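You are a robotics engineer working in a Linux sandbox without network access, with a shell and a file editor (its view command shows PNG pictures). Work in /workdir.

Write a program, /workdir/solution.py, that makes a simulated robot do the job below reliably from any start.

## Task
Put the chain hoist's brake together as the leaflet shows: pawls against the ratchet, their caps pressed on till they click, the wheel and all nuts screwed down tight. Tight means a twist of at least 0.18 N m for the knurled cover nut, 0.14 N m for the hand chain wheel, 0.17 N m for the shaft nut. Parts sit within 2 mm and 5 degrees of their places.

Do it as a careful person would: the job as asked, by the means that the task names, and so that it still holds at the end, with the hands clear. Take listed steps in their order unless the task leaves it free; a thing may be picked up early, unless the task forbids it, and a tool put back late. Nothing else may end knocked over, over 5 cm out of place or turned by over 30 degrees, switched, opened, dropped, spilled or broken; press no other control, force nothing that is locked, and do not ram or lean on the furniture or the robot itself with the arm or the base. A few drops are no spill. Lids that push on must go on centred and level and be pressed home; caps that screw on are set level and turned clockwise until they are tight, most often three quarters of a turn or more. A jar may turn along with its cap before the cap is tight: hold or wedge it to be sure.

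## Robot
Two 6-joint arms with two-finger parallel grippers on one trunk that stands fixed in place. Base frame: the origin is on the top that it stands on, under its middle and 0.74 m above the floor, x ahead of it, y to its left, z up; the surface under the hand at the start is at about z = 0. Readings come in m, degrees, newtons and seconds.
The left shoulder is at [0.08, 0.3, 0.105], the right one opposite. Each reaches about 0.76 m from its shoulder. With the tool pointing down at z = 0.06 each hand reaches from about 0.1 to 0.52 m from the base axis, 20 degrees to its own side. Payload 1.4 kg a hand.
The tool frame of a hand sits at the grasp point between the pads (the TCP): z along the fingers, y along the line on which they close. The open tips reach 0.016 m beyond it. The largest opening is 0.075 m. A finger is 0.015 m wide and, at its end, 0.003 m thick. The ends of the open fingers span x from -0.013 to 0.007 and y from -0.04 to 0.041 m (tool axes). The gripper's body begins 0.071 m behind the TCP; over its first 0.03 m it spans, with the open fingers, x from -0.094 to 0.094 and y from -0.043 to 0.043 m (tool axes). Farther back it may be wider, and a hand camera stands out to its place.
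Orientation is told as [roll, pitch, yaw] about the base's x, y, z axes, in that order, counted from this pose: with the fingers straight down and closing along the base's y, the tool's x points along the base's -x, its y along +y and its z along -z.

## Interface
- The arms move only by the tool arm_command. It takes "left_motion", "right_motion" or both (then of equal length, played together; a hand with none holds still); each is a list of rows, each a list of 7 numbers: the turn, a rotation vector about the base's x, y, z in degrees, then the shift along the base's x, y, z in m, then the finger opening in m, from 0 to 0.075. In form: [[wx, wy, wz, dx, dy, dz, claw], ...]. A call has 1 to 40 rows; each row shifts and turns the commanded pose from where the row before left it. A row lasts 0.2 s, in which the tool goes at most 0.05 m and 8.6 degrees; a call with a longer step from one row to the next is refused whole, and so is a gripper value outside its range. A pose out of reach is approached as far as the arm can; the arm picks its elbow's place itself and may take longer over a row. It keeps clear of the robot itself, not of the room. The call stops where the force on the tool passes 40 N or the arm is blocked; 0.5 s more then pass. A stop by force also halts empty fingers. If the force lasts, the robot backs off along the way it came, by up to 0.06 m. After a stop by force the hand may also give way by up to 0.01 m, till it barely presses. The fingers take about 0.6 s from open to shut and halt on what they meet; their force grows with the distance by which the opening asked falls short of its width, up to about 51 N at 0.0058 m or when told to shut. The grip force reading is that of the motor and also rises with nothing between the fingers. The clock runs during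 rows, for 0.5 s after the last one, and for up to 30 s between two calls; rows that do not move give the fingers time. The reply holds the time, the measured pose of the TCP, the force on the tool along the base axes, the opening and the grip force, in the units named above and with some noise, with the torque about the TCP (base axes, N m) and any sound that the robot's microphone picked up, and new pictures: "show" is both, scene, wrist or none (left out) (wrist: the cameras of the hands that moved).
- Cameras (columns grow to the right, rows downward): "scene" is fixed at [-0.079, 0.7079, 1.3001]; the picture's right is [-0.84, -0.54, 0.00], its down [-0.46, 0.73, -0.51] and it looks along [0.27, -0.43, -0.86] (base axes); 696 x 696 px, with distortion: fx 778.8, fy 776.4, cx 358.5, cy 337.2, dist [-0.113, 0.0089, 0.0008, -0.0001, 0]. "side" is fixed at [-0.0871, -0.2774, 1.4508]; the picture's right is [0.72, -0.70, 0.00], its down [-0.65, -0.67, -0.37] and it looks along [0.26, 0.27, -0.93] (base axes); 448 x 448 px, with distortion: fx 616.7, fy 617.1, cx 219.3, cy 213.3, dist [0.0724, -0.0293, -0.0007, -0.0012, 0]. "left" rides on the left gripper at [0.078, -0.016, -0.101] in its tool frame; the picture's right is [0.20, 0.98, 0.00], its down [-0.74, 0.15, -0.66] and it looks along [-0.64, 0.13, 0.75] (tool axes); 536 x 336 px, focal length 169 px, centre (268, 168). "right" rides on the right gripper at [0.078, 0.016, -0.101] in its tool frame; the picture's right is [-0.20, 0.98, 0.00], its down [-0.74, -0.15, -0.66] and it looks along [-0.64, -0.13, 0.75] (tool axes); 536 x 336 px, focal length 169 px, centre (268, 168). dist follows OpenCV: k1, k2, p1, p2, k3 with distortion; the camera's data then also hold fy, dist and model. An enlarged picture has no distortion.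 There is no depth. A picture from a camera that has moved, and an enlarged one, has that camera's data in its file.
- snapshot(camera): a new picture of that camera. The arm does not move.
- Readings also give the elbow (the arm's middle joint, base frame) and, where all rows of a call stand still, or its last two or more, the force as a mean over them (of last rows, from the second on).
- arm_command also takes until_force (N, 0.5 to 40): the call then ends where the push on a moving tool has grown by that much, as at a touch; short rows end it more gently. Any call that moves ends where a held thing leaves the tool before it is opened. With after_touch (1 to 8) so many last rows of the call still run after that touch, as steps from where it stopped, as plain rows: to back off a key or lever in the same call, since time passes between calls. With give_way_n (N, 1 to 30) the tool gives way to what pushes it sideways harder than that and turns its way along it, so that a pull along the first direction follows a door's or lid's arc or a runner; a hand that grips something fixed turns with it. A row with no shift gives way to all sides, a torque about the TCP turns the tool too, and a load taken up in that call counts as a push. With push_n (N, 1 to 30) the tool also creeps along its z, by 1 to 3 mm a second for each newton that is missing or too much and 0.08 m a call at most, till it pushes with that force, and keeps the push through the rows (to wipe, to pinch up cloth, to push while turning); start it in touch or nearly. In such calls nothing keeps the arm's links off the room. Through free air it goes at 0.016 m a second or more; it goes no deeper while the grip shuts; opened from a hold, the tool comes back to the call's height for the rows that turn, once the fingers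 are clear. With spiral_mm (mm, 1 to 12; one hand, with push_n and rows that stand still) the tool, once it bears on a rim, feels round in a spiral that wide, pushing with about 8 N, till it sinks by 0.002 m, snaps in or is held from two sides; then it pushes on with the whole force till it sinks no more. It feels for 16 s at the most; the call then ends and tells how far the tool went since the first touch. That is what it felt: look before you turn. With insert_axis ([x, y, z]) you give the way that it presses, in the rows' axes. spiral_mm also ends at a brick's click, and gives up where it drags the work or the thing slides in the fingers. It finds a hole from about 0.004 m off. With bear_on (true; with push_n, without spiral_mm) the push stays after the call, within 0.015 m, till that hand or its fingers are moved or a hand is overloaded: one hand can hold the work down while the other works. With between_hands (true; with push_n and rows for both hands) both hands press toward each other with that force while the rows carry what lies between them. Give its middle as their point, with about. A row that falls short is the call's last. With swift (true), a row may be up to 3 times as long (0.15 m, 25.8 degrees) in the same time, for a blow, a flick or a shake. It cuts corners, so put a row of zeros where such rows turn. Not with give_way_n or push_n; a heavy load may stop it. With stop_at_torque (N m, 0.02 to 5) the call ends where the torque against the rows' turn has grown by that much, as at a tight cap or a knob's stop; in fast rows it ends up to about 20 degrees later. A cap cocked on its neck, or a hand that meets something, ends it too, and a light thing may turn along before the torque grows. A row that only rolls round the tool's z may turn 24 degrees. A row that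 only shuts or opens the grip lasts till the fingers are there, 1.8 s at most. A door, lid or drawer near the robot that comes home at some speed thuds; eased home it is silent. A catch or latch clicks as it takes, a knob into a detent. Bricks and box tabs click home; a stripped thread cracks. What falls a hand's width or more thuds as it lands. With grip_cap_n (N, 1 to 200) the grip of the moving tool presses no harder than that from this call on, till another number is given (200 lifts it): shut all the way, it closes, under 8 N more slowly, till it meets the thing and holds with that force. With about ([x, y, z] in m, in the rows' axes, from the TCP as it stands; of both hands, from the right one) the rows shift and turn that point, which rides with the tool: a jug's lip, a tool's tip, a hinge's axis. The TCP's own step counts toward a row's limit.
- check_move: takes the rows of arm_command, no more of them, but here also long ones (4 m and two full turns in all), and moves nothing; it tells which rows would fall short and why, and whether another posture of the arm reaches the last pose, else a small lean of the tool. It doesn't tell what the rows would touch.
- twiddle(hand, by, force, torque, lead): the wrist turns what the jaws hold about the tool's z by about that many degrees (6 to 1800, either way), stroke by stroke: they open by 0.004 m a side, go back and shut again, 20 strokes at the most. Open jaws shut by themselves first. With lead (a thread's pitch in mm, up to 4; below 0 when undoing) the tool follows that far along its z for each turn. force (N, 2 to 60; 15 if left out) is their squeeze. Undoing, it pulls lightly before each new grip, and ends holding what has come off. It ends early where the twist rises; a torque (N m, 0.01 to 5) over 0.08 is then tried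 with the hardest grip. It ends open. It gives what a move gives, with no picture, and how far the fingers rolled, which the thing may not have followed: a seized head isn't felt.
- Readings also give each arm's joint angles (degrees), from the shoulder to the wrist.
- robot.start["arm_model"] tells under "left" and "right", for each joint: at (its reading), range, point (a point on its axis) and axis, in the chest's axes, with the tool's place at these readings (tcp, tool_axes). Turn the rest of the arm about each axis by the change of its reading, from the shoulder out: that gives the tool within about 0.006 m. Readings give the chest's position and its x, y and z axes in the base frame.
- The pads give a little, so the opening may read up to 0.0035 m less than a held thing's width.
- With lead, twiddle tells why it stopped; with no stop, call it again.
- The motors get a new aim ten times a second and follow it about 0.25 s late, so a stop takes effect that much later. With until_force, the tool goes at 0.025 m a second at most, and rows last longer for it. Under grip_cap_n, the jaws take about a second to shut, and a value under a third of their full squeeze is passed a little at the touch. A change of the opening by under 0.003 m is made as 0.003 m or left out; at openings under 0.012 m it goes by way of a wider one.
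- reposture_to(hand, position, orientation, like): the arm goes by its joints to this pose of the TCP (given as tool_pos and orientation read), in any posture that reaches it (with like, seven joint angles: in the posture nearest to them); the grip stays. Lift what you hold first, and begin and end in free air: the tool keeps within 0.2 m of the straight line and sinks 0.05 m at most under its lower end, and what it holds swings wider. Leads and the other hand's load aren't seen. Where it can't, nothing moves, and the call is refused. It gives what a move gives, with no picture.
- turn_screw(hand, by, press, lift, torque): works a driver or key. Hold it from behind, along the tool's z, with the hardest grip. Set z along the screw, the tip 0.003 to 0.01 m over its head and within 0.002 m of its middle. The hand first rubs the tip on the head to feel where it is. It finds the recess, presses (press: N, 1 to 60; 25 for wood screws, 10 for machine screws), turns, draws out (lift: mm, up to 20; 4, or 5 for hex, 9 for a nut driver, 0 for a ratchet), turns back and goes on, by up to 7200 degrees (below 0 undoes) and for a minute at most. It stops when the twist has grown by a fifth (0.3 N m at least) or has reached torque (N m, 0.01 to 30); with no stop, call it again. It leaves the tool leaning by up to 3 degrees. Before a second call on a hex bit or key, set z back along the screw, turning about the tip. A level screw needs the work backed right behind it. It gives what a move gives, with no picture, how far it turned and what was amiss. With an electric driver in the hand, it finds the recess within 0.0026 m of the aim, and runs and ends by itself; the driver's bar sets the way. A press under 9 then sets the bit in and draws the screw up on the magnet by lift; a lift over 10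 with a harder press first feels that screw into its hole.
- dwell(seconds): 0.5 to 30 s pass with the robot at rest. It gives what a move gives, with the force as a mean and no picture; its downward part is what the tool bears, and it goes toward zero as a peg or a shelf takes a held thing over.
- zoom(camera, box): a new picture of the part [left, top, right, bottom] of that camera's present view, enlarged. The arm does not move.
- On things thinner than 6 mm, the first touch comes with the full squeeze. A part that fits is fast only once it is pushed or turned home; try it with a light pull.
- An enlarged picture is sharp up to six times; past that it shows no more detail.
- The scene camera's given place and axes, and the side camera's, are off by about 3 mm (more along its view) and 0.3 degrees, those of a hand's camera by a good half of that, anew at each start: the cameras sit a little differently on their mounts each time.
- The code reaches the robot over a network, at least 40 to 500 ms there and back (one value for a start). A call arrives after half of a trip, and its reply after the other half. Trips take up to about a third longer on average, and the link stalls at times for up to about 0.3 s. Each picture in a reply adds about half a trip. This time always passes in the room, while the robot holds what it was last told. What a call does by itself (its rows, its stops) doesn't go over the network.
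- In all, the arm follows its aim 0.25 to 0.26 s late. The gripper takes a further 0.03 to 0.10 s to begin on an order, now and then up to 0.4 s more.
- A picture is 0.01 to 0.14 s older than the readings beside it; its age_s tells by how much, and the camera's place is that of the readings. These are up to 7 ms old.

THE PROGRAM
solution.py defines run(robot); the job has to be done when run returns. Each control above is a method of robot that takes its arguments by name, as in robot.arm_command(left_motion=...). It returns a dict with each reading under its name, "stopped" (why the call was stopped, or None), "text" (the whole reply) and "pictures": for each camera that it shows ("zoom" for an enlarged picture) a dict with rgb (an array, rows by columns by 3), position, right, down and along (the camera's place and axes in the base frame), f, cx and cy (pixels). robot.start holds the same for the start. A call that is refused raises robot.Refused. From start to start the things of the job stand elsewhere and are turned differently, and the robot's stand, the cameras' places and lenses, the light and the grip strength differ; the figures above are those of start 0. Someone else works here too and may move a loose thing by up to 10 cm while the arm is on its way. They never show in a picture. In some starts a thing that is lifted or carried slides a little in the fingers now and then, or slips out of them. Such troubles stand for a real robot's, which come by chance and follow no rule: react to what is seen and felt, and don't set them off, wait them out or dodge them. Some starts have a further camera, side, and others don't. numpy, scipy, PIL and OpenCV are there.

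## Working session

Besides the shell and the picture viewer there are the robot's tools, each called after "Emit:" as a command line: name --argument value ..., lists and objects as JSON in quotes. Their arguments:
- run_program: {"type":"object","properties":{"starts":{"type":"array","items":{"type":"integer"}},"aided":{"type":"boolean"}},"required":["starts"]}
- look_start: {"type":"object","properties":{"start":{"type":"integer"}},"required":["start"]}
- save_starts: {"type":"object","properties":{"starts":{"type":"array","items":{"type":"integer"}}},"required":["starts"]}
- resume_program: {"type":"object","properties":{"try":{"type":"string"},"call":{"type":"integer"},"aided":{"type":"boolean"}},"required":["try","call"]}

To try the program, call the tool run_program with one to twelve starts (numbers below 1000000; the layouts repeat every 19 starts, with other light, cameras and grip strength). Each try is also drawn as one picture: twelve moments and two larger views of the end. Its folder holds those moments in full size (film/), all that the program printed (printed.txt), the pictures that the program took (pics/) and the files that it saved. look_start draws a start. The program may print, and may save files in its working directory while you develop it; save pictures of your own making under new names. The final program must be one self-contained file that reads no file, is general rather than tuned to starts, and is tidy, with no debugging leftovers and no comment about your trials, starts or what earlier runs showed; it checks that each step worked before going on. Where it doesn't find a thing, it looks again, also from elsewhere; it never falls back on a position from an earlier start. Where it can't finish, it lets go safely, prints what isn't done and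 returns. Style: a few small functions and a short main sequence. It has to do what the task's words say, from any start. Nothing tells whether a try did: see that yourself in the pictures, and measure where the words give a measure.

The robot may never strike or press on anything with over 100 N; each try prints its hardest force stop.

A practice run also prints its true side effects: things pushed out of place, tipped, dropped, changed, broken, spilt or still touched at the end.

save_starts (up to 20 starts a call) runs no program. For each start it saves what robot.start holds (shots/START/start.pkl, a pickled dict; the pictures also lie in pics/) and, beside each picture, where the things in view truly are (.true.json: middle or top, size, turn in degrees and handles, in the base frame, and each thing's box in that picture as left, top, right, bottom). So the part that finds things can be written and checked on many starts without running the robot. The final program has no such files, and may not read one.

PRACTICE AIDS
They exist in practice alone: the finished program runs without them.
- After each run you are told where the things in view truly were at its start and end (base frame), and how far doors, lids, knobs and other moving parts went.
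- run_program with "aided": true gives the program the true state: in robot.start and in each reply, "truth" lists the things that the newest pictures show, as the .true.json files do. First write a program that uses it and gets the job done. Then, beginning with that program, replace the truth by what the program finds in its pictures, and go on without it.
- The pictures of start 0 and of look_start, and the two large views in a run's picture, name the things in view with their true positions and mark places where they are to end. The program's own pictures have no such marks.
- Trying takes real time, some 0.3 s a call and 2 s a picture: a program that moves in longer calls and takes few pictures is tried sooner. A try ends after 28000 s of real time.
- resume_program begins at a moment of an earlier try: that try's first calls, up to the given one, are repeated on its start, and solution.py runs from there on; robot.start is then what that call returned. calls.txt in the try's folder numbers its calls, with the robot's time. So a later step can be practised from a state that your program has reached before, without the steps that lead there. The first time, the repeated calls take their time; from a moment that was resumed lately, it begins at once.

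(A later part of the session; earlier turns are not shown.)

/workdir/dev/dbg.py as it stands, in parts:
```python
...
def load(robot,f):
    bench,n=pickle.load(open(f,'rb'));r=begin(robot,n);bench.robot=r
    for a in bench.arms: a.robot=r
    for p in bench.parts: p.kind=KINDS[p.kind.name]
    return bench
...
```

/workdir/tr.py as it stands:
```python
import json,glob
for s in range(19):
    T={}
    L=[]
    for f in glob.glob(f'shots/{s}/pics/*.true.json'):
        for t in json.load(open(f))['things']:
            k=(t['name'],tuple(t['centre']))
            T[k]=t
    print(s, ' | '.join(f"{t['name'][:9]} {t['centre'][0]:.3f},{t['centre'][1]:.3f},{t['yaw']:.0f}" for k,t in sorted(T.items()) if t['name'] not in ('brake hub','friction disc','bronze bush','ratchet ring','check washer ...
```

```bash
cd /workdir; cat src/e_plan.py src/f_bench.py src/g_skills.py
```

```text
# ---------------------------------------------------------------- planning

TILTS = np.arange(5, 43, 5)
MARGIN = 6


def finger_balls():
    """Balls (x, y, z, radius) that fill one finger whose pad lies at y = 0."""
    balls = []
    for z in (13.5, 10, 6, 2, -3, -8, -14, -21, -28, -36, -45, -55, -66, -77):
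        front = np.interp(-z, [-15, 62, 63], [-6, -72, -72])
        radius = np.interp(-z, [-15, 12, 62], [1.5, 3.8, 13])
        count = int((6 - front - 2 * radius) / (1.5 * radius + 1.5)) + 2
        balls += [(x, radius, z, radius) for x in np.linspace(front + radius, 6.5 - radius, count)]
    return np.array(balls)


def body_balls():
    rail = [(x, y, -86, 14) for x in np.linspace(-82, -2, 5) for y in np.linspace(-33, 33, 4)]
    guides = [(x, y, -70, 9) for x in (-88, -76) for y in (-36, -18, 0, 18, 36)]
    motor = [(-44, 0, z, 36) for z in (-125, -150, -175)]
    bracket = [(x, 0, -128 + (x + 12) * 0.15, 16) for x in np.linspace(-12, 70, 6)]
    return np.array(rail + guides + motor + bracket + [(88, y, -111, 20) for y in (-14, 14)], float)


FINGER_BALLS, BODY_BALLS = finger_balls(), body_balls()


def hand_balls(opening):
    finger = FINGER_BALLS + [0, opening / 2, 0, 0]
    return np.vstack([finger, finger * [1, -1, 1, 1], BODY_BALLS])


def load_balls(kind, grasp):
    """Balls along the lower edges of a held part, in the tool's frame."""
    points = np.vstack([np.insert(s.rim[::3], 2, s.bottom + 2, 1) for s in kind.model if s.opaque])
    return np.insert(apply(inv(grasp), np.vstack([points, [0, 0, 2]])), 3, 2, 1)


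def clearance(centres, radii, solids, enough=25):
    """The least gap between the solids and a set of balls, for each of many such sets."""
    points, radii = centres.reshape(-1, 3), np.broadcast_to(radii, centres.shape[:-1]).ravel()
    gaps = np.full(len(points), float(enough))
    low, (x, y) = points[:, 2] - radii - enough, points[:, :2].T.copy()
    for solid in solids:
        near = np.flatnonzero((low < solid.top) & (np.abs(x - solid.middle[0]) < solid.radius + enough + radii))
        near = near[np.abs(y[near] - solid.middle[1]) < solid.radius + enough + radii[near]]
        gaps[near] = np.minimum(gaps[near], solid.distance(points[near]) - radii[near])
    return gaps.reshape(centres.shape[:-1]).min(-1)


def self_clearance(frames, centres, radii):
    """The least gap between the balls and the upper arm."""
    points = apply(inv(frames[0]), centres)
    points[..., 2] -= points[..., 2].clip(-60, UPPER_ARM)
    return (norm(points, axis=-1) - radii - 42).min(-1)


def grasp_pose(kind, yaw, tilt):
    """The tool's pose in the part's frame, with the pads centred on the part at its grip level."""
    depth, slope = kind.level - kind.tips, np.radians(tilt)
    corner = 12 * np.sin(slope)
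    far = np.where(depth < corner, depth / np.tan(slope),
                   12 * np.cos(slope) + (depth - corner) * np.tan(np.radians(40) - slope))
    middle = (far - depth * np.tan(slope)) / 2
    return turn("z", yaw) @ shift(-middle, 0, kind.tips) @ turn("y", -tilt) @ DOWN @ shift(*-TIP)


def awkwardness(arm, tools, rise, opening, solids):
    """A cost for going straight down from rise above to each tool pose; infinite where that cannot be done."""
    motors = arm.motors_for(tools)
    room = np.minimum(leeway(motors), leeway(arm.motors_for(shift(z=rise) @ tools)))
    cost, reached = np.full(room.shape, np.inf), room > 2
    if reached.any():
        balls = hand_balls(opening)
        centres = apply(tools[reached], balls[:, :3])
        gap = clearance(centres, balls[:, 3] + (balls[:, 2] < -5) * 1.5, solids, 10)
        gap = np.minimum(gap, self_clearance(chain(motors[reached]), apply(inv(arm.foot), centres), balls[:, 3]))
        lean = np.abs(motors[reached, 4:]).sum(1)
        cost[reached] = np.where(gap > 0, 4 / (gap.clip(0) + 1) + 8 / room[reached] + lean / 200, np.inf)
    return cost


@dataclass
class Carry:
    """An arm, the tool's pose in the part's frame, and the pose in which the part is put down."""
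    cost: float
    arm: Arm = None
    grasp: np.ndarray = None
    goal: np.ndarray = None


def plan_carry(arms, kind, start, goal, rise, solids):
    """The best way to take a part from start to goal in one grip, coming down on the goal from rise above it."""
    grasps = grasp_pose(kind, kind.yaws[None, :], TILTS[:, None])
    best = Carry(np.inf)
    for arm in arms:
        taking = awkwardness(arm, start @ grasps, 30, min(OPEN, kind.width + 2 * MARGIN), solids)
        taking += np.square((TILTS[:, None] - 22) / 15)
        if kind.period:
            spins = np.arange(0, 360, kind.period)
            chosen = np.broadcast_to(grasps, (len(spins), *grasps.shape))
        else:
            spins = np.arange(0, 360, 10)
            first = np.arange(len(TILTS)), taking.argmin(1)
            taking, chosen = taking[first], np.broadcast_to(grasps[first], (len(spins), *grasps[first].shape))
        goals = np.broadcast_to((goal @ turn("z", spins)).reshape(-1, *[1] * taking.ndim, 4, 4), chosen.shape)
        drop = shift(z=max(0, 0.5 - kind.tips))
        total = taking + awkwardness(arm, drop @ goals @ chosen, rise, kind.width + MARGIN, solids)
        at = np.unravel_index(total.argmin(), total.shape)
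        if total[at] < best.cost:
            best = Carry(total[at], arm, chosen[at], goals[at])
    return best


def plan_relay(arms, kind, start, goal, rise, solids):
    """A carry to a free place on the table from which the goal is easier to reach."""
    spots = shift(random.uniform(130, 480, 600), random.uniform(-420, 420, 600)) @ turn("z", random.uniform(0, 360, 600))
    rim = np.vstack([np.insert(solid.rim[::4], 2, 0, 1) for solid in kind.model])
    spots = spots[clearance(apply(spots, rim), 0, solids, 40) > 35][:120]
    best = Carry(np.inf)
    for spot in spots:
        onward = plan_carry(arms, kind, spot, goal, rise, solids).cost + norm(spot[:3, 3] - start[:3, 3]) / 300
        if onward < best.cost:
            there = plan_carry(arms, kind, start, spot, 30, solids)
            there.cost += onward
            best = min(best, there, key=lambda carry: carry.cost)
    return best


def path_gaps(arm, path, balls, solids):
    frames = arm.frames(path)
    centres = apply(frames[-1], balls[:, :3])
    links = np.stack([frames[1][:, :3, 3] * (1 - t) + frames[2][:, :3, 3] * t for t in np.linspace(0, 1, 6)], 1)
    return np.min([clearance(centres, balls[:, 3], solids), clearance(links, 45, solids),
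                   (centres[..., 2] - balls[:, 3]).min(1), self_clearance(frames, centres, balls[:, 3]) + 10], 0)


def plan_path(arm, goal, balls, solids):
    """Joint readings that lead to the goal with room to spare, by way of two raised postures if need be."""
    ends = np.array([arm.motors, goal])
    end_gaps, best = path_gaps(arm, ends, balls, solids), (np.inf, None)
    for attempt in range(240):
        size = min(attempt, 60) / 60
        offsets = random.normal(size=(2, 6)) * [15, 15, 15, 15, 8, 8] * size + np.array([0, -15, -5, 5, 0, 0]) * size
        knots = [ends[0], *np.clip(ends + offsets, LOWEST + 2, HIGHEST - 2), ends[1]]
        path = np.vstack([np.linspace(a, b, int(np.abs(b - a).max() / 2.5) + 2)[1:] for a, b in zip(knots, knots[1:])])
        travelled = np.cumsum(norm(np.diff(np.vstack([ends[:1], path]), axis=0), axis=1))
        if travelled[-1] >= best[0]:
            continue
        wanted = np.minimum(end_gaps[0] - 1 + 0.8 * travelled, end_gaps[1] - 1 + 0.8 * (travelled[-1] - travelled))
        lack = (wanted.clip(None, 20) - path_gaps(arm, path, balls, solids)).clip(0).max()
        best = min(best, (travelled[-1] + 40 * lack, path, lack), key=lambda b: b[0])
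        if best[2] < 1 and (attempt == 0 or attempt > 50):
            break
    if best[2] > 10:
        raise Trouble(f"no free path for the {arm.side} arm")
    return best[1]


# ---------------------------------------------------------------- the bench and what the robot knows of it

ROBOT = [rod(50, 0, 40), rod(22, 0, 900), rod(50, 0, 110, 60, 300), rod(50, 0, 110, 60, -300)]


class Bench:
    def __init__(self, robot):
        self.robot = robot
        self.arms = [Arm(robot, side) for side in ("left", "right")]
        self.hoist, self.fixtures, self.parts = np.eye(4), [], []
        self.busy = None

    def solids(self, without=None):
        return ROBOT + self.fixtures + [s for part in self.parts if part is not without for s in part.solids()]

    def assembly(self, without=None):
        """The hoist and the parts on it, in the hoist's frame."""
        return HOIST + [solid.placed(inv(self.hoist) @ part.pose) for part in self.parts
                        if part.fitted and part is not without for solid in part.kind.model]

    def travel(self, arm, tool, opening=None, held=None, grasp=None):
        """Takes the tool to a pose round all that is known, after parking the other arm."""
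        if self.busy not in (None, arm):
            self.park(self.busy)
        self.busy = arm
        balls = hand_balls(arm.width if opening is None else max(arm.width, opening))
        if held:
            balls = np.vstack([balls, load_balls(held.kind, grasp)])
        if not arm.run(plan_path(arm, arm.motors_for(tool), balls, self.solids(held)), opening=opening):
            raise Trouble(f"the {arm.side} arm was stopped on its way: {arm.reply['stopped']}")

    def park(self, arm):
        self.busy = None
        self.travel(arm, shift(90, 630 * arm.outward, 140) @ turn("z", 85 * arm.outward) @ DOWN, OPEN)
        self.busy = None

    def gauge(self, arm, doubt=0.0, screens=(), without=None):
        """Corrects the arm's errors from a picture of the hoist."""
        middle = self.hoist @ shift(z=PLATE + 25)
        view = arm.look(middle[:3, 3], 75 + 70 * doubt)
        view.screens += screens
        model = [solid.placed(shift(z=-PLATE - 25)) for solid in self.assembly(without)]
        if doubt:
            found = best_fit(model, [view], middle, doubt * np.array([3, 3, 3, 10, 10, 10]), pivot=arm.tool)
        else:
            found = fit(model, [view], middle, [1, 1, 1, 3, 3, 3])
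        trace("gauge", arm, view, model, found, middle)
        if found.score > 0.35:
            arm.learn(view, found, middle, [.1, .1, .1, .15, .15, .15])
        return found.score > 0.35

    def calibrate(self, arm):
        """Looks at the hoist from three sides."""
        x, y, _ = self.hoist[:3, 3] - arm.foot[:3, 3]
        doubt = 1
        for side, tilt, height, back in ((0, 30, 230, 90), (40, 22, 210, 70), (-40, 22, 210, 70)):
            tools = (self.hoist @ turn("z", np.degrees(np.arctan2(y, x)) - yaw_of(self.hoist) + side)
                     @ shift(-back - np.arange(0, 200, 10), 0, height) @ turn("y", -tilt) @ DOWN)
            for tool in tools[arm.can_reach(tools)][:1]:
                self.travel(arm, tool, OPEN)
                if self.gauge(arm, doubt):
                    doubt = 0.25
        if doubt == 1:
            raise Trouble(f"the {arm.side} hand's camera does not recognise the hoist")

    def sight(self, arm, part, doubt):
        """Finds a lying part near where it is thought to be."""
        kind = part.kind
        view = arm.look(apply(part.pose, np.array([0, 0, kind.height / 2])), 0.8 * kind.radius + 8 + 2.2 * doubt)
        view.screens += [solid.planes + [0, 0, 0, 0.3] for solid in self.solids(part) if solid.top > part.pose[2, 3] + 1]
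        found = best_fit(kind.model, [view], part.pose, [.5, .5, 1 + doubt, doubt, doubt, min(doubt, 2)])
        trace("sight", arm, view, kind.model, found, part.pose)
        if found.score < 0.4:
            return False
        seen = inv(view.pose) @ found.pose
        resting = shift(z=part.pose[2, 3] - found.pose[2, 3]) @ levelled(found.pose)
        arm.learn(view, found, resting, [.5, .5, 1e3, 1e3, 1e3, .3])
        sighted = arm.camera() @ seen
        eye = arm.camera()[:3, 3]
        onto_support = (part.pose[2, 3] - sighted[2, 3]) / (sighted[2, 3] - eye[2]) * (sighted[:3, 3] - eye)
        part.pose = shift(*onto_support) @ levelled(sighted)
        return True

    def in_hand(self, arm, part, grasp, doubt=1.0):
        """The tool's pose in the frame of the part that it holds, or None."""
        kind, guess = part.kind, arm.tool @ inv(grasp)
        view = arm.look(apply(guess, np.array([0, 0, kind.height / 2])), 0.8 * kind.radius + 9)
        found = best_fit(kind.model, [view], guess, doubt * np.array([2, 2, 2, 1.5, 1.5, 1.5]))
        trace("held", arm, view, kind.model, found, guess)
        return inv(found.pose) @ arm.tool if found.score > 0.35 else None


def trace(*details):
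    pass


# ---------------------------------------------------------------- handling

SQUEEZE = 8


def take(bench, part, carry):
    """Picks a part up, and gives the tool's pose in its frame."""
    arm, kind = carry.arm, part.kind
    bench.travel(arm, arm.highest(part.pose @ carry.grasp, 50), kind.width + 30)
    if not bench.sight(arm, part, 6):
        raise Trouble(f"the {kind.name} is not where it was")
    arm.move(shift(z=kind.height - kind.tips + 4) @ part.pose @ carry.grasp, opening=kind.width + 2 * MARGIN)
    if not bench.sight(arm, part, 1.5):
        raise Trouble(f"the {kind.name} is not where it was")
    tool = part.pose @ carry.grasp
    arm.move(shift(z=1) @ tool, pace=8)
    arm.settle(tool, 0.7, 0.5)
    arm.jaws(kind.width - SQUEEZE)
    grasp = inv(part.pose) @ arm.tool
    grasp = grasp @ shift(y=(inv(grasp))[1, 3])
    trace("grip", arm)
    arm.move(arm.highest(tool, 30), pace=12)
    return grasp


def put_down(bench, part, carry, grasp):
    """Sets a held part on the table."""
    arm = carry.arm
    bench.travel(arm, arm.highest(carry.goal @ grasp, 30), held=part, grasp=grasp)
    arm.move(shift(z=-6) @ carry.goal @ grasp, until_force=8, pace=4)
    part.pose = levelled(arm.tool @ inv(grasp))
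    part.pose[2, 3] = 0
    let_go(arm, part.kind)


def let_go(arm, kind):
    arm.jaws(kind.width + MARGIN)
    arm.move(arm.highest(arm.tool, 40), pace=15)


def feel_down(arm, grasp, goal, depth, tries=12):
    """Creeps down to a depth above the goal with a light push, feeling round if the part bears on a rim."""
    height = (inv(goal) @ arm.tool @ inv(grasp))[2, 3]
    stuck, aside = 0, np.zeros(2)
    while height > depth + 1 and stuck < tries:
        arm.trim(shift(*aside, height) @ goal @ grasp, 0.7, height=False)
        angle = 2.4 * stuck
        aside = 0.45 * np.sqrt(max(0, stuck - 2)) * np.array([np.cos(angle), np.sin(angle)])
        arm.move(shift(*aside, max(height - 2.5, depth - 1.5)) @ goal @ grasp, pace=1.3)
        now = (inv(goal) @ arm.tool @ inv(grasp))[:3, 3]
        trace(f"feel {now} {stuck} {arm.reply[arm.side + '_contact_force']}")
        stuck, height = 0 if now[2] < height - 0.8 else stuck + 1, now[2]
    return height
```

```bash
cd /workdir; cat dev/dbg.py dev/build.py dev/m.py; cat solution.py
```

```text
import pickle,time,os,sys
from core import *
import core
np.set_printoptions(precision=2,suppress=True,linewidth=170)
HOISTS={**{k:(360,50,0) for k in (0,5,6,11,12,15,16,17)},**{k:(360,150,0) for k in (1,2,9)},3:(310,100,0),**{k:(360,-150,0) for k in (4,7,14)},8:(360,-100,0),13:(310,0,0),18:(360,200,-45),10:(360,200,-30)}
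def layout(): return int(os.getcwd().split('start')[-1].split('_')[0])%19
def hoist_pose(k): x,y,a=HOISTS[k];return shift(x,y)@turn('z',a)
def tp(p,yaw,tilt): return shift(*p)@turn('z',yaw)@turn('y',-tilt)@DOWN
def draw(view,model,pose,k=1,col=(0,255,0),im=None):
    if im is None: im=cv2.resize((255*(view.rgb/255)**0.7).astype(np.uint8),None,fx=k,fy=k,interpolation=cv2.INTER_CUBIC)
    P,t=outline(model,pose,view);uv=view.pixels(apply(pose,P))
    for u,v in (uv[view.shows(uv)]+0.5)*k-0.5: cv2.circle(im,(int(u*8),int(v*8)),6,col,-1,cv2.LINE_AA,3)
    return im
def sheet(ims,cols,f='/tmp/a.png'):
    H=max(i.shape[0] for i in ims);W=max(i.shape[1] for i in ims)
    ims=[np.pad(i,((0,H-i.shape[0]),(0,W-i.shape[1]),(0,0))) for i in ims]
    while len(ims)%cols: ims.append(ims[0]*0)
    cv2.imwrite(f,np.vstack([np.hstack(ims[i:i+cols]) for i in range(0,len(ims),cols)])[...,::-1])
def jgo(arm,T,**k):
    q=arm.motors_for(T);assert leeway(q)>0,q
    n=int(np.abs(q-arm.motors).max()/4)+2
    return arm.run(np.linspace(arm.motors,q,n)[1:],**k)
def slim(v):
    return dict(rgb=v.rgb,f=v.lens[0,0],fy=v.lens[1,1],cx=v.lens[0,2],cy=v.lens[1,2]),v.pose,v.screens
KINDS={k.name:k for k in (HUB,DISC,BUSH,RATCHET,PAWL,CAP,WHEEL,WASHER,SHAFT_NUT,GUARD,COVER_NUT)}
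def truth_pose(t):
    T=shift(*(np.array(t['centre'][:2])*1000),t['foot_top_z'][0]*1000)@turn('z',t['yaw'])
    return T@shift(-7.5,-8.2) if t['name']=='pawl' else T
def start_truth(s):
    import glob,json
    T={}
    for f in glob.glob(f'/workdir/shots/{s}/pics/*.true.json'):
        for t in json.load(open(f))['things']: T[t['name'],tuple(t['centre'])]=t
    return list(T.values())
class Rb:
    def __init__(s,k): s.start=pickle.load(open(f'/workdir/shots/{k}/start.pkl','rb'))
class Spy:
    """counts calls, logs"""
    def __init__(s,robot,n=0): s.r=robot;s.start=robot.start;s.Refused=robot.Refused;s.n=n;s.truth=robot.start.get('truth');s.t=0
    def __getattr__(s,name):
        if name.startswith('__'): raise AttributeError(name)
        def f(**k):
            r=getattr(s.r,name)(**k);s.n+=1;s.t=r.get('time_s',s.t)
            if r.get('truth') and name!='arm_command': s.truth=r['truth']
            if name=='arm_command':
                side='left' if 'left_motion' in k else 'right';m=np.array(k[side+'_motion'])
                extra=[l for l in r['text'].split('\n') if not l.startswith(('left','right','chest','time_s'))]
                print(s.n,s.t,side[0],len(m),(m[:,:6].sum(0)*[1,1,1,1e3,1e3,1e3]).round(1).tolist(),round(m[-1,6]*1e3,1),{a:b for a,b in k.items() if 'motion' not in a},'->',(np.array(r[side+'_tool_pos'])*1e3).round(1).tolist(),'F',r[side+'_contact_force'],'M',r[side+'_torque'],'w',round(r[side+'_width']*1e3,1),r[side+'_finger_force'],' '.join(extra)[:200],file=CALLS,flush=True)
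            return r
        return f
LOG=CALLS=None;SPY=None
def begin(robot,n=0):
    global LOG,CALLS,SPY
    LOG=open('dev.txt','w');CALLS=open('moves.txt','w');os.makedirs('tr',exist_ok=True);SPY=Spy(robot,n);core.trace=trace_;return SPY
def log(*a): print(SPY.n,SPY.t,*a,file=LOG,flush=True);print('#',*a,file=CALLS,flush=True)
def trace_(what,arm=None,view=None,model=None,found=None,guess=None):
    if view is None: return log(what,*([] if arm is None else [arm.side,'w',round(arm.width,1),arm.tool[:3,3]]))
    log(what,arm.side if arm else '',round(found.score,2),untwist(inv(guess)@found.pose),found.pose[:3,3])
    cv2.imwrite(f'tr/{SPY.n:04d}_{what}.jpg',draw(view,model,found.pose)[...,::-1])
    pickle.dump((what,slim(view),model,found,guess,arm and arm.motors,arm and arm.side,arm and arm.tool),open(f'tr/{SPY.n:04d}_{what}.pkl','wb'))
def peek(bench,name,point=None,radius=95,cams=('scene','side')):
    for c in cams:
        p=bench.pics[c];z=enlarge(bench.robot,c,View(p),bench.hoist[:3,3]+[0,0,120] if point is None else point,radius,p['dist'])
        cv2.imwrite(f'tr/{SPY.n:04d}_{name}_{c}.jpg',(255*(z['rgb'][...,::-1]/255)**0.7).astype(np.uint8))
    for t in SPY.truth or []:
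        if norm(np.array(t['centre'][:2])*1e3-bench.hoist[:2,3])<100: log('  truth',t['name'],t['centre'],t['yaw'],t['tilt'],t['foot_top_z'])
def save(bench,name):
    r=bench.robot;bench.robot=None
    for a in bench.arms: a.robot=None
    pickle.dump((bench,SPY.n),open(f'ck_{name}.pkl','wb'));log('CHECKPOINT',name)
    bench.robot=r
    for a in bench.arms: a.robot=r
def load(robot,f):
    bench,n=pickle.load(open(f,'rb'));r=begin(robot,n);bench.robot=r
    for a in bench.arms: a.robot=r
    for p in bench.parts: p.kind=KINDS[p.kind.name]
    return bench
def aided_bench(robot):
    b=Bench(begin(robot));b.pics=robot.start['pictures'];b.hoist=hoist_pose(layout());TT=robot.start['truth']
    b.parts=[Part(KINDS[t['name']],truth_pose(t)) for t in TT if t['name'] in KINDS]
    b.fixtures=[x.placed(b.hoist) for x in HOIST+HOIST_BOARD]+[x.placed(truth_pose(t)) for t in TT if 'rest' in t['name'] for x in REST]
    for a in b.arms: log('fingers',a.find_fingers())
    return b
import glob
open('/workdir/dev/core.py','w').write(''.join(open(f).read() for f in sorted(glob.glob('/workdir/src/[a-z]_*.py'))).rstrip()+'\n')
import sys,cv2,numpy as np
# usage: m.py cols width files...
cols=int(sys.argv[1]);W=int(sys.argv[2]);ims=[cv2.imread(f) for f in sys.argv[3:]]
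ims=[cv2.resize(i,(W,int(i.shape[0]*W/i.shape[1])),interpolation=cv2.INTER_AREA if W<i.shape[1] else cv2.INTER_CUBIC) for i in ims]
H=max(i.shape[0] for i in ims)
ims=[np.pad(i,((0,H-i.shape[0]),(0,0),(0,0))) for i in ims]
for i,f in zip(ims,sys.argv[3:]): cv2.putText(i,f.split('/')[-1][:-4],(3,14),0,0.5,(0,255,255),1)
while len(ims)%cols: ims.append(ims[0]*0)
cv2.imwrite('/tmp/a.png',np.vstack([np.hstack(ims[i:i+cols]) for i in range(0,len(ims),cols)]))
import sys; sys.path.insert(0,'/workdir/dev')
from dbg import *
import dbg
def fetch(b,kind,seat,over):
    P=b.hoist@shift(z=PLATE);rise=over-seat[2,3]+6
    while True:
        c,part=min([(plan_carry(b.arms,kind,p.pose,P@seat,rise,b.solids(p)),p) for p in b.parts if p.kind is kind and not p.fitted],key=lambda c:c[0].cost)
        relay=c.cost>5
        if relay: c=plan_relay(b.arms,kind,part.pose,P@seat,rise,b.solids(part))
        arm=c.arm;log('PUT',kind.name,arm.side,c.cost,relay,c.goal[:3,3])
        if arm.doubt[0,0]>0.99: b.calibrate(arm)
        g=take(b,part,c)
        if not relay: break
        put_down(b,part,c,g)
    b.travel(arm,shift(z=rise)@c.goal@g,held=part,grasp=g)
    b.gauge(arm,screens=[x.placed(levelled(arm.tool@inv(g))).planes-[0,0,0,2] for x in kind.model if x.opaque])
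    g2=b.in_hand(arm,part,g);g=g if g2 is None else g2
    arm.move(shift(z=rise-1)@c.goal@g)
    return arm,part,g,c.goal
def run(robot):
    b=load(robot,'/workdir/runs/012_start0/ck_disc15.pkl');arm=b.arms[0]
    b.hoist[2,3]=0
    b.travel(arm,tp([480,230,170],10,45))
    v=arm.look(np.array([700,230,130.]),400);cv2.imwrite('tr/leaf0.png',v.rgb[...,::-1])
    for i,P in enumerate([(670,300,130),(670,230,130),(670,160,130)]):
        v=arm.look(np.array(P,float),60);cv2.imwrite(f'tr/leaf{i+1}.png',v.rgb[...,::-1])
    for seat in (shift(-47,0,8)@turn('z',-90),shift(47,0,8)@turn('z',90)):
        arm,part,g,goal=fetch(b,PAWL,seat,24)
        h=feel_down(arm,g,goal,0)
        b.in_hand(arm,part,g);peek(b,'held',cams=[])
        let_go(arm,PAWL);part.pose=goal;part.fitted=True
        b.robot.dwell(seconds=1);b.gauge(arm)
        v=arm.look(apply(goal,np.array([8,8,4.])),28);f=best_fit(PAWL.model,[v],goal,[.5,.5,4,.5,.5,.5]);core.trace('placed',arm,v,PAWL.model,f,goal)
        peek(b,'after',cams=['side'])
    save(b,'pawls')
    for seat in (shift(-47,0,16),shift(47,0,16)):
        arm,part,g,goal=fetch(b,CAP,seat,24)
        h=feel_down(arm,g,goal,0,5)
        b.in_hand(arm,part,g)
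        for F in (10,18,26,34):
            arm.move(shift(z=-12)@arm.tool,until_force=F,pace=2);log('press',F,(inv(goal)@arm.tool@inv(g))[:3,3],arm.reply['text'].split('\n')[-1])
            if 'click' in arm.reply['text']: break
        b.in_hand(arm,part,g)
        let_go(arm,CAP);part.pose=goal;part.fitted=True
        v=arm.look(apply(goal,np.array([0,0,6.])),20);f=best_fit(CAP.model,[v],goal,[.5,.5,4,.5,.5,1.5]);core.trace('placed',arm,v,CAP.model,f,goal)
        peek(b,'after',cams=['side'])
    save(b,'caps')
```

View /workdir/start0/pics/000_scene.png

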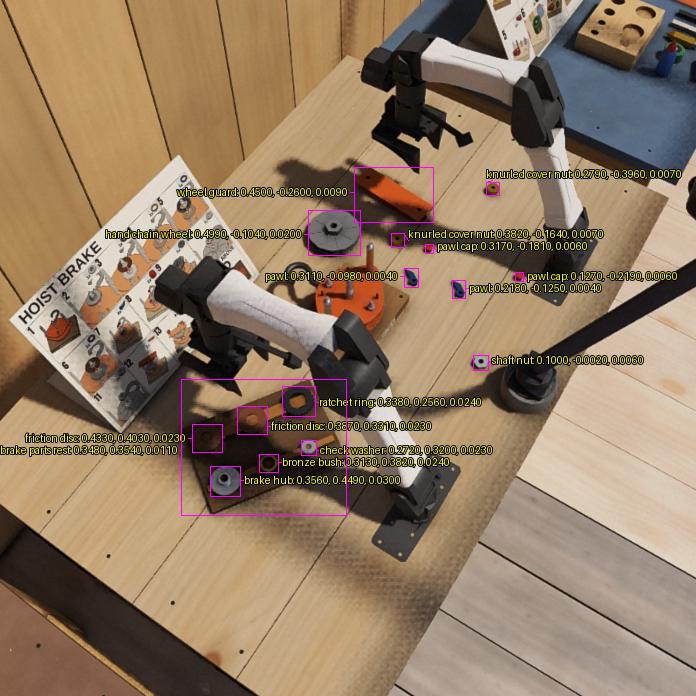

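```bash
cd /workdir; ls runs/013_start0 runs/013_start0/tr; cat runs/013_start0/dev.txt | cut -c1-200 | head -70; python3 tr.py | head -30; ls shots
```

```text
runs/013_start0:
calls.txt
dev.txt
film
film.png
moves.txt
pics
printed.txt
solution.py
tr

runs/013_start0/tr:
0148_sight.jpg
0148_sight.pkl
0150_sight.jpg
0150_sight.pkl
0156_gauge.jpg
0156_gauge.pkl
0157_held.jpg
0157_held.pkl
0173_held.jpg
0173_held.pkl
0177_gauge.jpg
0177_gauge.pkl
0178_placed.jpg
0178_placed.pkl
0179_after_side.jpg
0182_gauge.jpg
0182_gauge.pkl
0184_gauge.jpg
0184_gauge.pkl
0186_gauge.jpg
0186_gauge.pkl
0188_sight.jpg
0188_sight.pkl
0190_sight.jpg
0190_sight.pkl
0204_sight.jpg
0204_sight.pkl
0206_sight.jpg
0206_sight.pkl
leaf0.png
leaf1.png
leaf2.png
leaf3.png
146 150.8 PUT pawl left 1.9524841732953144 False [313.  50.  93.]
148 155.3 sight left 0.78 [ 0.08  0.02 -0.66  0.87  0.75 -0.6 ] [302.09 -93.53  -0.6 ]
150 156.6 sight left 0.84 [ 0.06  0.03  0.08 -0.81  0.52  0.38] [301.95 -92.63   0.38]
153 159.7 grip left w 16.5 [298.73 -93.53  17.25]
156 163.3 gauge left 0.51 [-0.16  0.11  0.21  1.69  2.04 -0.35] [361.69  52.04 109.65]
157 163.3 held left 0.79 [-0.05 -0.    0.02  0.28  0.94  1.27] [313.91  45.87 114.11]
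159 166.3 feel [-0.52 -1.19 10.78] 0 [2.0, -2.7, 2.2]
160 167.9 feel [-0.04 -0.25  8.69] 0 [-0.9, -1.1, 9.5]
161 168.9 feel [-0.07 -0.13  8.38] 0 [-2.6, -0.2, 13.4]
162 169.7 feel [0.27 0.14 8.11] 1 [-4.5, 3.9, 11.6]
163 170.4 feel [ 0.63 -0.2   8.18] 2 [-4.1, 4.6, 11.9]
164 171.2 feel [0.01 0.49 8.07] 3 [-6.4, 3.3, 12.4]
165 172.0 feel [0.33 0.   8.18] 4 [-2.2, 0.6, 13.8]
166 172.7 feel [0.28 0.27 8.15] 5 [-4.8, 4.3, 12.2]
167 173.7 feel [-0.01  0.54  8.06] 6 [-5.7, 3.5, 12.0]
168 174.7 feel [0.25 0.29 8.23] 7 [-5.5, 3.3, 11.5]
169 175.5 feel [-0.05  0.5   8.14] 8 [-3.5, -0.7, 15.1]
170 176.6 feel [ 0.91 -0.62  8.26] 9 [-3.8, 3.8, 9.0]
171 177.5 feel [ 0.46 -0.13  7.94] 10 [-4.3, 4.1, 12.1]
172 178.5 feel [-0.01  0.4   7.77] 11 [-3.5, -0.2, 15.7]
173 178.5 held left 0.76 [ 1.23 -0.49 -0.1   0.05  0.11  0.1 ] [313.5   49.97 100.87]
173 178.5   truth brake hub [0.36, 0.05, 0.094] 166.0 0 [0.085, 0.103]
173 178.5   truth friction disc [0.36, 0.049, 0.093] 176.0 0 [0.091, 0.094]
173 178.5   truth friction disc [0.36, 0.05, 0.101] -174.0 0 [0.1, 0.103]
173 178.5   truth bronze bush [0.36, 0.049, 0.097] 170.0 0 [0.094, 0.1]
173 178.5   truth ratchet ring [0.359, 0.049, 0.097] -179.0 0 [0.094, 0.1]
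173 178.5   truth pawl [0.325, 0.047, 0.106] -64.0 3 [0.101, 0.111]
177 183.2 gauge left 0.41 [-0.01  0.26  0.05 -1.04  0.42 -1.1 ] [358.96  50.42 108.9 ]
178 183.2 placed left 0.35 [-0.05  0.15 -3.14  0.64  0.45  0.54] [313.45  49.36  93.54]
179 183.2   truth brake hub [0.36, 0.05, 0.094] 166.0 0 [0.085, 0.103]
179 183.2   truth friction disc [0.36, 0.049, 0.093] 176.0 0 [0.091, 0.094]
179 183.2   truth friction disc [0.36, 0.05, 0.102] -174.0 0 [0.1, 0.103]
179 183.2   truth bronze bush [0.36, 0.049, 0.097] 170.0 0 [0.094, 0.1]
179 183.2   truth ratchet ring [0.359, 0.049, 0.097] -179.0 0 [0.094, 0.1]
179 183.2   truth pawl [0.325, 0.046, 0.106] -64.0 4 [0.101, 0.112]
179 183.2 PUT pawl right 3.601804925246738 True [ 213.07 -119.99    0.  ]
182 196.6 gauge right 0.56 [ 2.07  0.57  1.04 -6.24  6.38  5.21] [353.76  56.38 115.21]
184 199.3 gauge right 0.55 [ 0.36  0.02  0.05 -1.91  1.29  0.08] [358.09  51.29 110.08]
186 203.3 gauge right 0.48 [ 0.23  0.22  0.08 -1.69  0.6  -0.75] [358.31  50.6  109.25]
188 206.2 sight right 0.8 [ 0.02  0.1  -0.58  2.46  1.55  0.17] [ 210.51 -121.32    0.17]
190 207.5 sight right 0.84 [ 0.03  0.11  0.01  0.   -0.5   0.32] [ 210.09 -121.47    0.32]
196 212.9 grip right w 16.5 [ 206.62 -119.25   17.38]
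201 222.4 PUT pawl left 1.6857294243434047 False [407.  50.  93.]
204 235.8 sight left 0.78 [-0.18 -0.1  23.6   0.35  2.39  1.37] [ 215.42 -117.32    1.37]
206 237.5 sight left 0.82 [-0.12  0.12 -0.    0.11  0.57  0.4 ] [ 215.16 -117.48    0.4 ]
209 240.6 grip left w 16.5 [ 212.38 -114.22   17.79]
0 brake par 0.348,0.354,-123 | hand chai 0.499,-0.104,-2 | knurled c 0.279,-0.396,31 | knurled c 0.382,-0.164,-86 | pawl 0.218,-0.125,-79 | pawl 0.311,-0.098,-75 | pawl cap 0.127,-0.219,119 | pawl cap 0.317,-0.181,-78 | shaft nut 0.100,-0.002,-113 | wheel gua 0.450,-0.260,173
1 brake par 0.246,0.391,-81 | hand chai 0.347,-0.082,-99 | knurled c 0.276,-0.206,167 | knurled c 0.366,-0.233,-144 | pawl 0.210,-0.046,-68 | pawl 0.215,0.072,-118 | pawl cap 0.165,-0.077,2 | pawl cap 0.195,-0.188,109 | shaft nut 0.230,0.197,-146 | wheel gua 0.570,-0.104,-80
2 brake par 0.260,0.410,-83 | hand chai 0.356,-0.064,-5 | knurled c 0.303,-0.204,-97 | knurled c 0.459,-0.119,0 | pawl 0.204,0.047,-124 | pawl 0.230,-0.057,-60 | pawl cap 0.196,-0.123,153 | pawl cap 0.210,-0.185,-3 | shaft nut 0.168,-0.015,-19 | wheel gua 0.582,-0.061,106
3 brake par 0.297,0.374,-101 | hand chai 0.368,-0.072,166 | knurled c 0.194,-0.219,-106 | knurled c 0.367,-0.226,18 | pawl 0.082,-0.034,-80 | pawl 0.147,-0.037,-86 | pawl cap -0.007,-0.181,-177 | pawl cap 0.029,-0.094,60 | shaft nut 0.152,0.034,126 | wheel gua 0.196,-0.353,74
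4 brake par 0.245,0.118,-65 | hand chai 0.437,-0.338,-91 | knurled c 0.208,-0.446,-33 | knurled c 0.344,-0.429,25 | pawl 0.227,-0.337,-84 | pawl 0.252,-0.279,-109 | pawl cap 0.224,-0.501,-177 | pawl cap 0.250,-0.399,-159 | shaft nut 0.153,-0.224,-151 | wheel gua 0.421,-0.551,92
5 brake par 0.377,0.333,-94 | hand chai 0.492,-0.053,-126 | knurled c 0.202,-0.362,164 | knurled c 0.307,-0.248,11 | pawl 0.200,-0.046,-63 | pawl 0.367,-0.109,-116 | pawl cap 0.155,-0.237,-164 | pawl cap 0.227,-0.192,2 | shaft nut 0.179,-0.108,-47 | wheel gua 0.594,-0.266,-3
6 brake par 0.287,0.363,-87 | hand chai 0.470,-0.155,96 | knurled c 0.295,-0.273,-15 | knurled c 0.385,-0.257,-103 | pawl 0.241,-0.210,-101 | pawl 0.324,-0.120,-56 | pawl cap 0.247,-0.159,84 | pawl cap 0.325,-0.402,-160 | shaft nut 0.258,0.005,-1 | wheel gua 0.506,-0.336,-27
7 brake par 0.213,0.119,-94 | hand chai 0.515,-0.339,79 | knurled c 0.347,-0.536,175 | knurled c 0.373,-0.427,75 | pawl 0.266,-0.306,-73 | pawl 0.356,-0.318,-59 | pawl cap 0.235,-0.369,-98 | pawl cap 0.288,-0.584,-31 | shaft nut 0.154,-0.302,66 | wheel gua 0.518,-0.543,-135
8 brake par 0.317,0.218,-73 | hand chai 0.429,-0.266,155 | knurled c 0.244,-0.516,-9 | knurled c 0.314,-0.350,78 | pawl 0.212,-0.298,-122 | pawl 0.282,-0.266,-79 | pawl cap 0.198,-0.378,35 | pawl cap 0.236,-0.422,-2 | shaft nut 0.173,-0.204,132 | wheel gua 0.512,-0.542,-49
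9 brake par 0.388,0.481,-106 | hand chai 0.441,-0.037,128 | knurled c 0.355,-0.271,-49 | knurled c 0.417,-0.178,163 | pawl 0.203,-0.014,-72 | pawl 0.250,-0.111,-65 | pawl cap 0.138,-0.152,130 | pawl cap 0.218,-0.331,32 | shaft nut 0.317,-0.021,30 | wheel gua 0.572,-0.210,32
10 brake par 0.437,0.388,-126 | hand chai 0.270,-0.098,-138 | knurled c 0.125,-0.054,-151 | knurled c 0.139,-0.157,143 | pawl 0.182,0.178,-102 | pawl 0.241,0.008,-149 | pawl cap 0.065,-0.106,-124 | pawl cap 0.160,-0.023,-137 | shaft nut 0.239,0.223,158 | wheel gua 0.241,-0.272,-44
11 brake par 0.348,0.367,-81 | hand chai 0.351,-0.145,-96 | knurled c 0.314,-0.391,109 | knurled c 0.398,-0.256,-152 | pawl 0.190,-0.052,-59 | pawl 0.255,-0.084,-80 | pawl cap 0.172,-0.239,173 | pawl cap 0.175,-0.177,72 | shaft nut 0.105,0.063,126 | wheel gua 0.489,-0.182,109
12 brake par 0.312,0.341,-69 | hand chai 0.368,-0.138,20 | knurled c 0.332,-0.263,-120 | knurled c 0.346,-0.322,173 | pawl 0.212,-0.128,-84 | pawl 0.235,-0.187,-126 | pawl cap 0.097,-0.123,-73 | pawl cap 0.150,-0.286,-74 | shaft nut 0.241,-0.038,104 | wheel gua 0.588,-0.149,-121
13 brake par 0.297,0.274,-68 | hand chai 0.305,-0.178,-94 | knurled c 0.252,-0.269,-146 | knurled c 0.321,-0.311,102 | pawl 0.086,-0.156,-61 | pawl 0.180,-0.086,-80 | pawl cap 0.180,-0.141,50 | pawl cap 0.195,-0.416,-77 | shaft nut 0.123,-0.024,-83 | wheel gua 0.458,-0.176,100
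14 brake par 0.339,0.144,-109 | hand chai 0.397,-0.343,-106 | knurled c 0.182,-0.386,152 | knurled c 0.425,-0.560,-48 | pawl 0.138,-0.200,-115 | pawl 0.238,-0.393,-84 | pawl cap 0.129,-0.459,89 | pawl cap 0.149,-0.540,99 | shaft nut 0.237,-0.167,16 | wheel gua 0.570,-0.414,26
15 brake par 0.416,0.358,-90 | hand chai 0.416,-0.148,177 | knurled c 0.234,-0.261,177 | knurled c 0.276,-0.336,109 | pawl 0.196,-0.021,-85 | pawl 0.198,-0.106,-114 | pawl cap 0.194,-0.216,-161 | pawl cap 0.228,-0.166,-66 | shaft nut 0.149,0.097,-28 | wheel gua 0.392,-0.348,-108
16 brake par 0.322,0.308,-75 | hand chai 0.449,-0.111,-6 | knurled c 0.307,-0.256,152 | knurled c 0.472,-0.240,-142 | pawl 0.307,-0.156,-63 | pawl 0.357,-0.092,-88 | pawl cap 0.252,-0.197,-116 | pawl cap 0.261,-0.280,32 | shaft nut 0.175,-0.009,-78 | wheel gua 0.276,-0.428,-164
17 brake par 0.323,0.355,-68 | hand chai 0.411,-0.132,-82 | knurled c 0.182,-0.125,-106 | knurled c 0.424,-0.337,165 | pawl 0.217,-0.004,-73 | pawl 0.277,-0.110,-67 | pawl cap 0.113,-0.195,115 | pawl cap 0.236,-0.337,86 | shaft nut 0.156,0.046,-143 | wheel gua 0.500,-0.321,-87
18 brake par 0.455,0.500,-162 | hand chai 0.384,0.008,-65 | knurled c 0.116,-0.017,-155 | knurled c 0.207,-0.008,129 | pawl 0.114,0.187,-113 | pawl 0.200,0.244,-126 | pawl cap 0.002,-0.080,-55 | pawl cap 0.070,0.074,98 | shaft nut 0.277,0.368,-90 | wheel gua 0.180,-0.148,-132
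0
1
10
11
12
13
14
15
16
17
18
2
3
4
5
6
7
8
9
```

```bash
cd /workdir; python3 dev/m.py 2 536 runs/013_start0/tr/leaf0.png runs/013_start0/tr/leaf1.png runs/013_start0/tr/leaf2.png runs/013_start0/tr/leaf3.png; python3 - <<'E'
import json
d=json.load(open('/workdir/shots/0/pics/000_scene.true.json')) if __import__('os').path.exists('/workdir/shots/0/pics/000_scene.true.json') else None
import glob
f=glob.glob('/workdir/shots/0/pics/*scene*.true.json')[0]
d=json.load(open(f))
print({k:(v if k!='things' else len(v)) for k,v in d.items()})
seen=set()
for t in d['things']:
    if t['name'] in seen: continue
    seen.add(t['name']);print(t)
E
```

```text
{'time_s': 0.0, 'things': 16}
{'name': 'brake hub', 'centre': [0.356, 0.449, 0.03], 'size': [0.052, 0.052, 0.018], 'yaw': -123.0, 'tilt': 0, 'foot_top_z': [0.021, 0.039], 'box': [210, 466, 240, 496]}
{'name': 'friction disc', 'centre': [0.433, 0.403, 0.023], 'size': [0.052, 0.052, 0.003], 'yaw': -123.0, 'tilt': 0, 'foot_top_z': [0.021, 0.024], 'box': [192, 424, 222, 452]}
{'name': 'bronze bush', 'centre': [0.313, 0.382, 0.024], 'size': [0.031, 0.031, 0.006], 'yaw': -123.0, 'tilt': 0, 'foot_top_z': [0.021, 0.027], 'box': [259, 454, 278, 472]}
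{'name': 'ratchet ring', 'centre': [0.338, 0.256, 0.024], 'size': [0.058, 0.058, 0.006], 'yaw': -123.0, 'tilt': 0, 'foot_top_z': [0.021, 0.027], 'box': [282, 386, 315, 416]}
{'name': 'check washer', 'centre': [0.272, 0.32, 0.023], 'size': [0.026, 0.026, 0.004], 'yaw': -123.0, 'tilt': 0, 'foot_top_z': [0.021, 0.025], 'box': [301, 440, 316, 455]}
{'name': 'pawl', 'centre': [0.218, -0.125, 0.004], 'size': [0.032, 0.034, 0.008], 'yaw': -79.0, 'tilt': 0, 'foot_top_z': [0.0, 0.008], 'box': [452, 280, 465, 298]}
{'name': 'wheel guard', 'centre': [0.45, -0.26, 0.009], 'size': [0.176, 0.054, 0.017], 'yaw': 173.0, 'tilt': 0, 'foot_top_z': [0.0, 0.017], 'box': [354, 167, 433, 222]}
{'name': 'pawl cap', 'centre': [0.317, -0.181, 0.006], 'size': [0.015, 0.015, 0.012], 'yaw': -78.0, 'tilt': 0, 'foot_top_z': [0.0, 0.012], 'box': [425, 244, 433, 253]}
{'name': 'knurled cover nut', 'centre': [0.382, -0.164, 0.007], 'size': [0.027, 0.027, 0.013], 'yaw': -86.0, 'tilt': 0, 'foot_top_z': [0.0, 0.013], 'box': [391, 233, 404, 247]}
{'name': 'hand chain wheel', 'centre': [0.499, -0.104, 0.02], 'size': [0.106, 0.106, 0.039], 'yaw': -2.0, 'tilt': 0, 'foot_top_z': [0.0, 0.039], 'box': [308, 210, 360, 255]}
{'name': 'shaft nut', 'centre': [0.1, -0.002, 0.006], 'size': [0.024, 0.028, 0.011], 'yaw': -113.0, 'tilt': 0, 'foot_top_z': [0.0, 0.011], 'box': [473, 355, 488, 370]}
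{'name': 'brake parts rest', 'centre': [0.348, 0.354, 0.011], 'size': [0.25, 0.17, 0.021], 'yaw': -123.0, 'tilt': 0, 'foot_top_z': [0.0, 0.021], 'box': [181, 379, 346, 515]}
```

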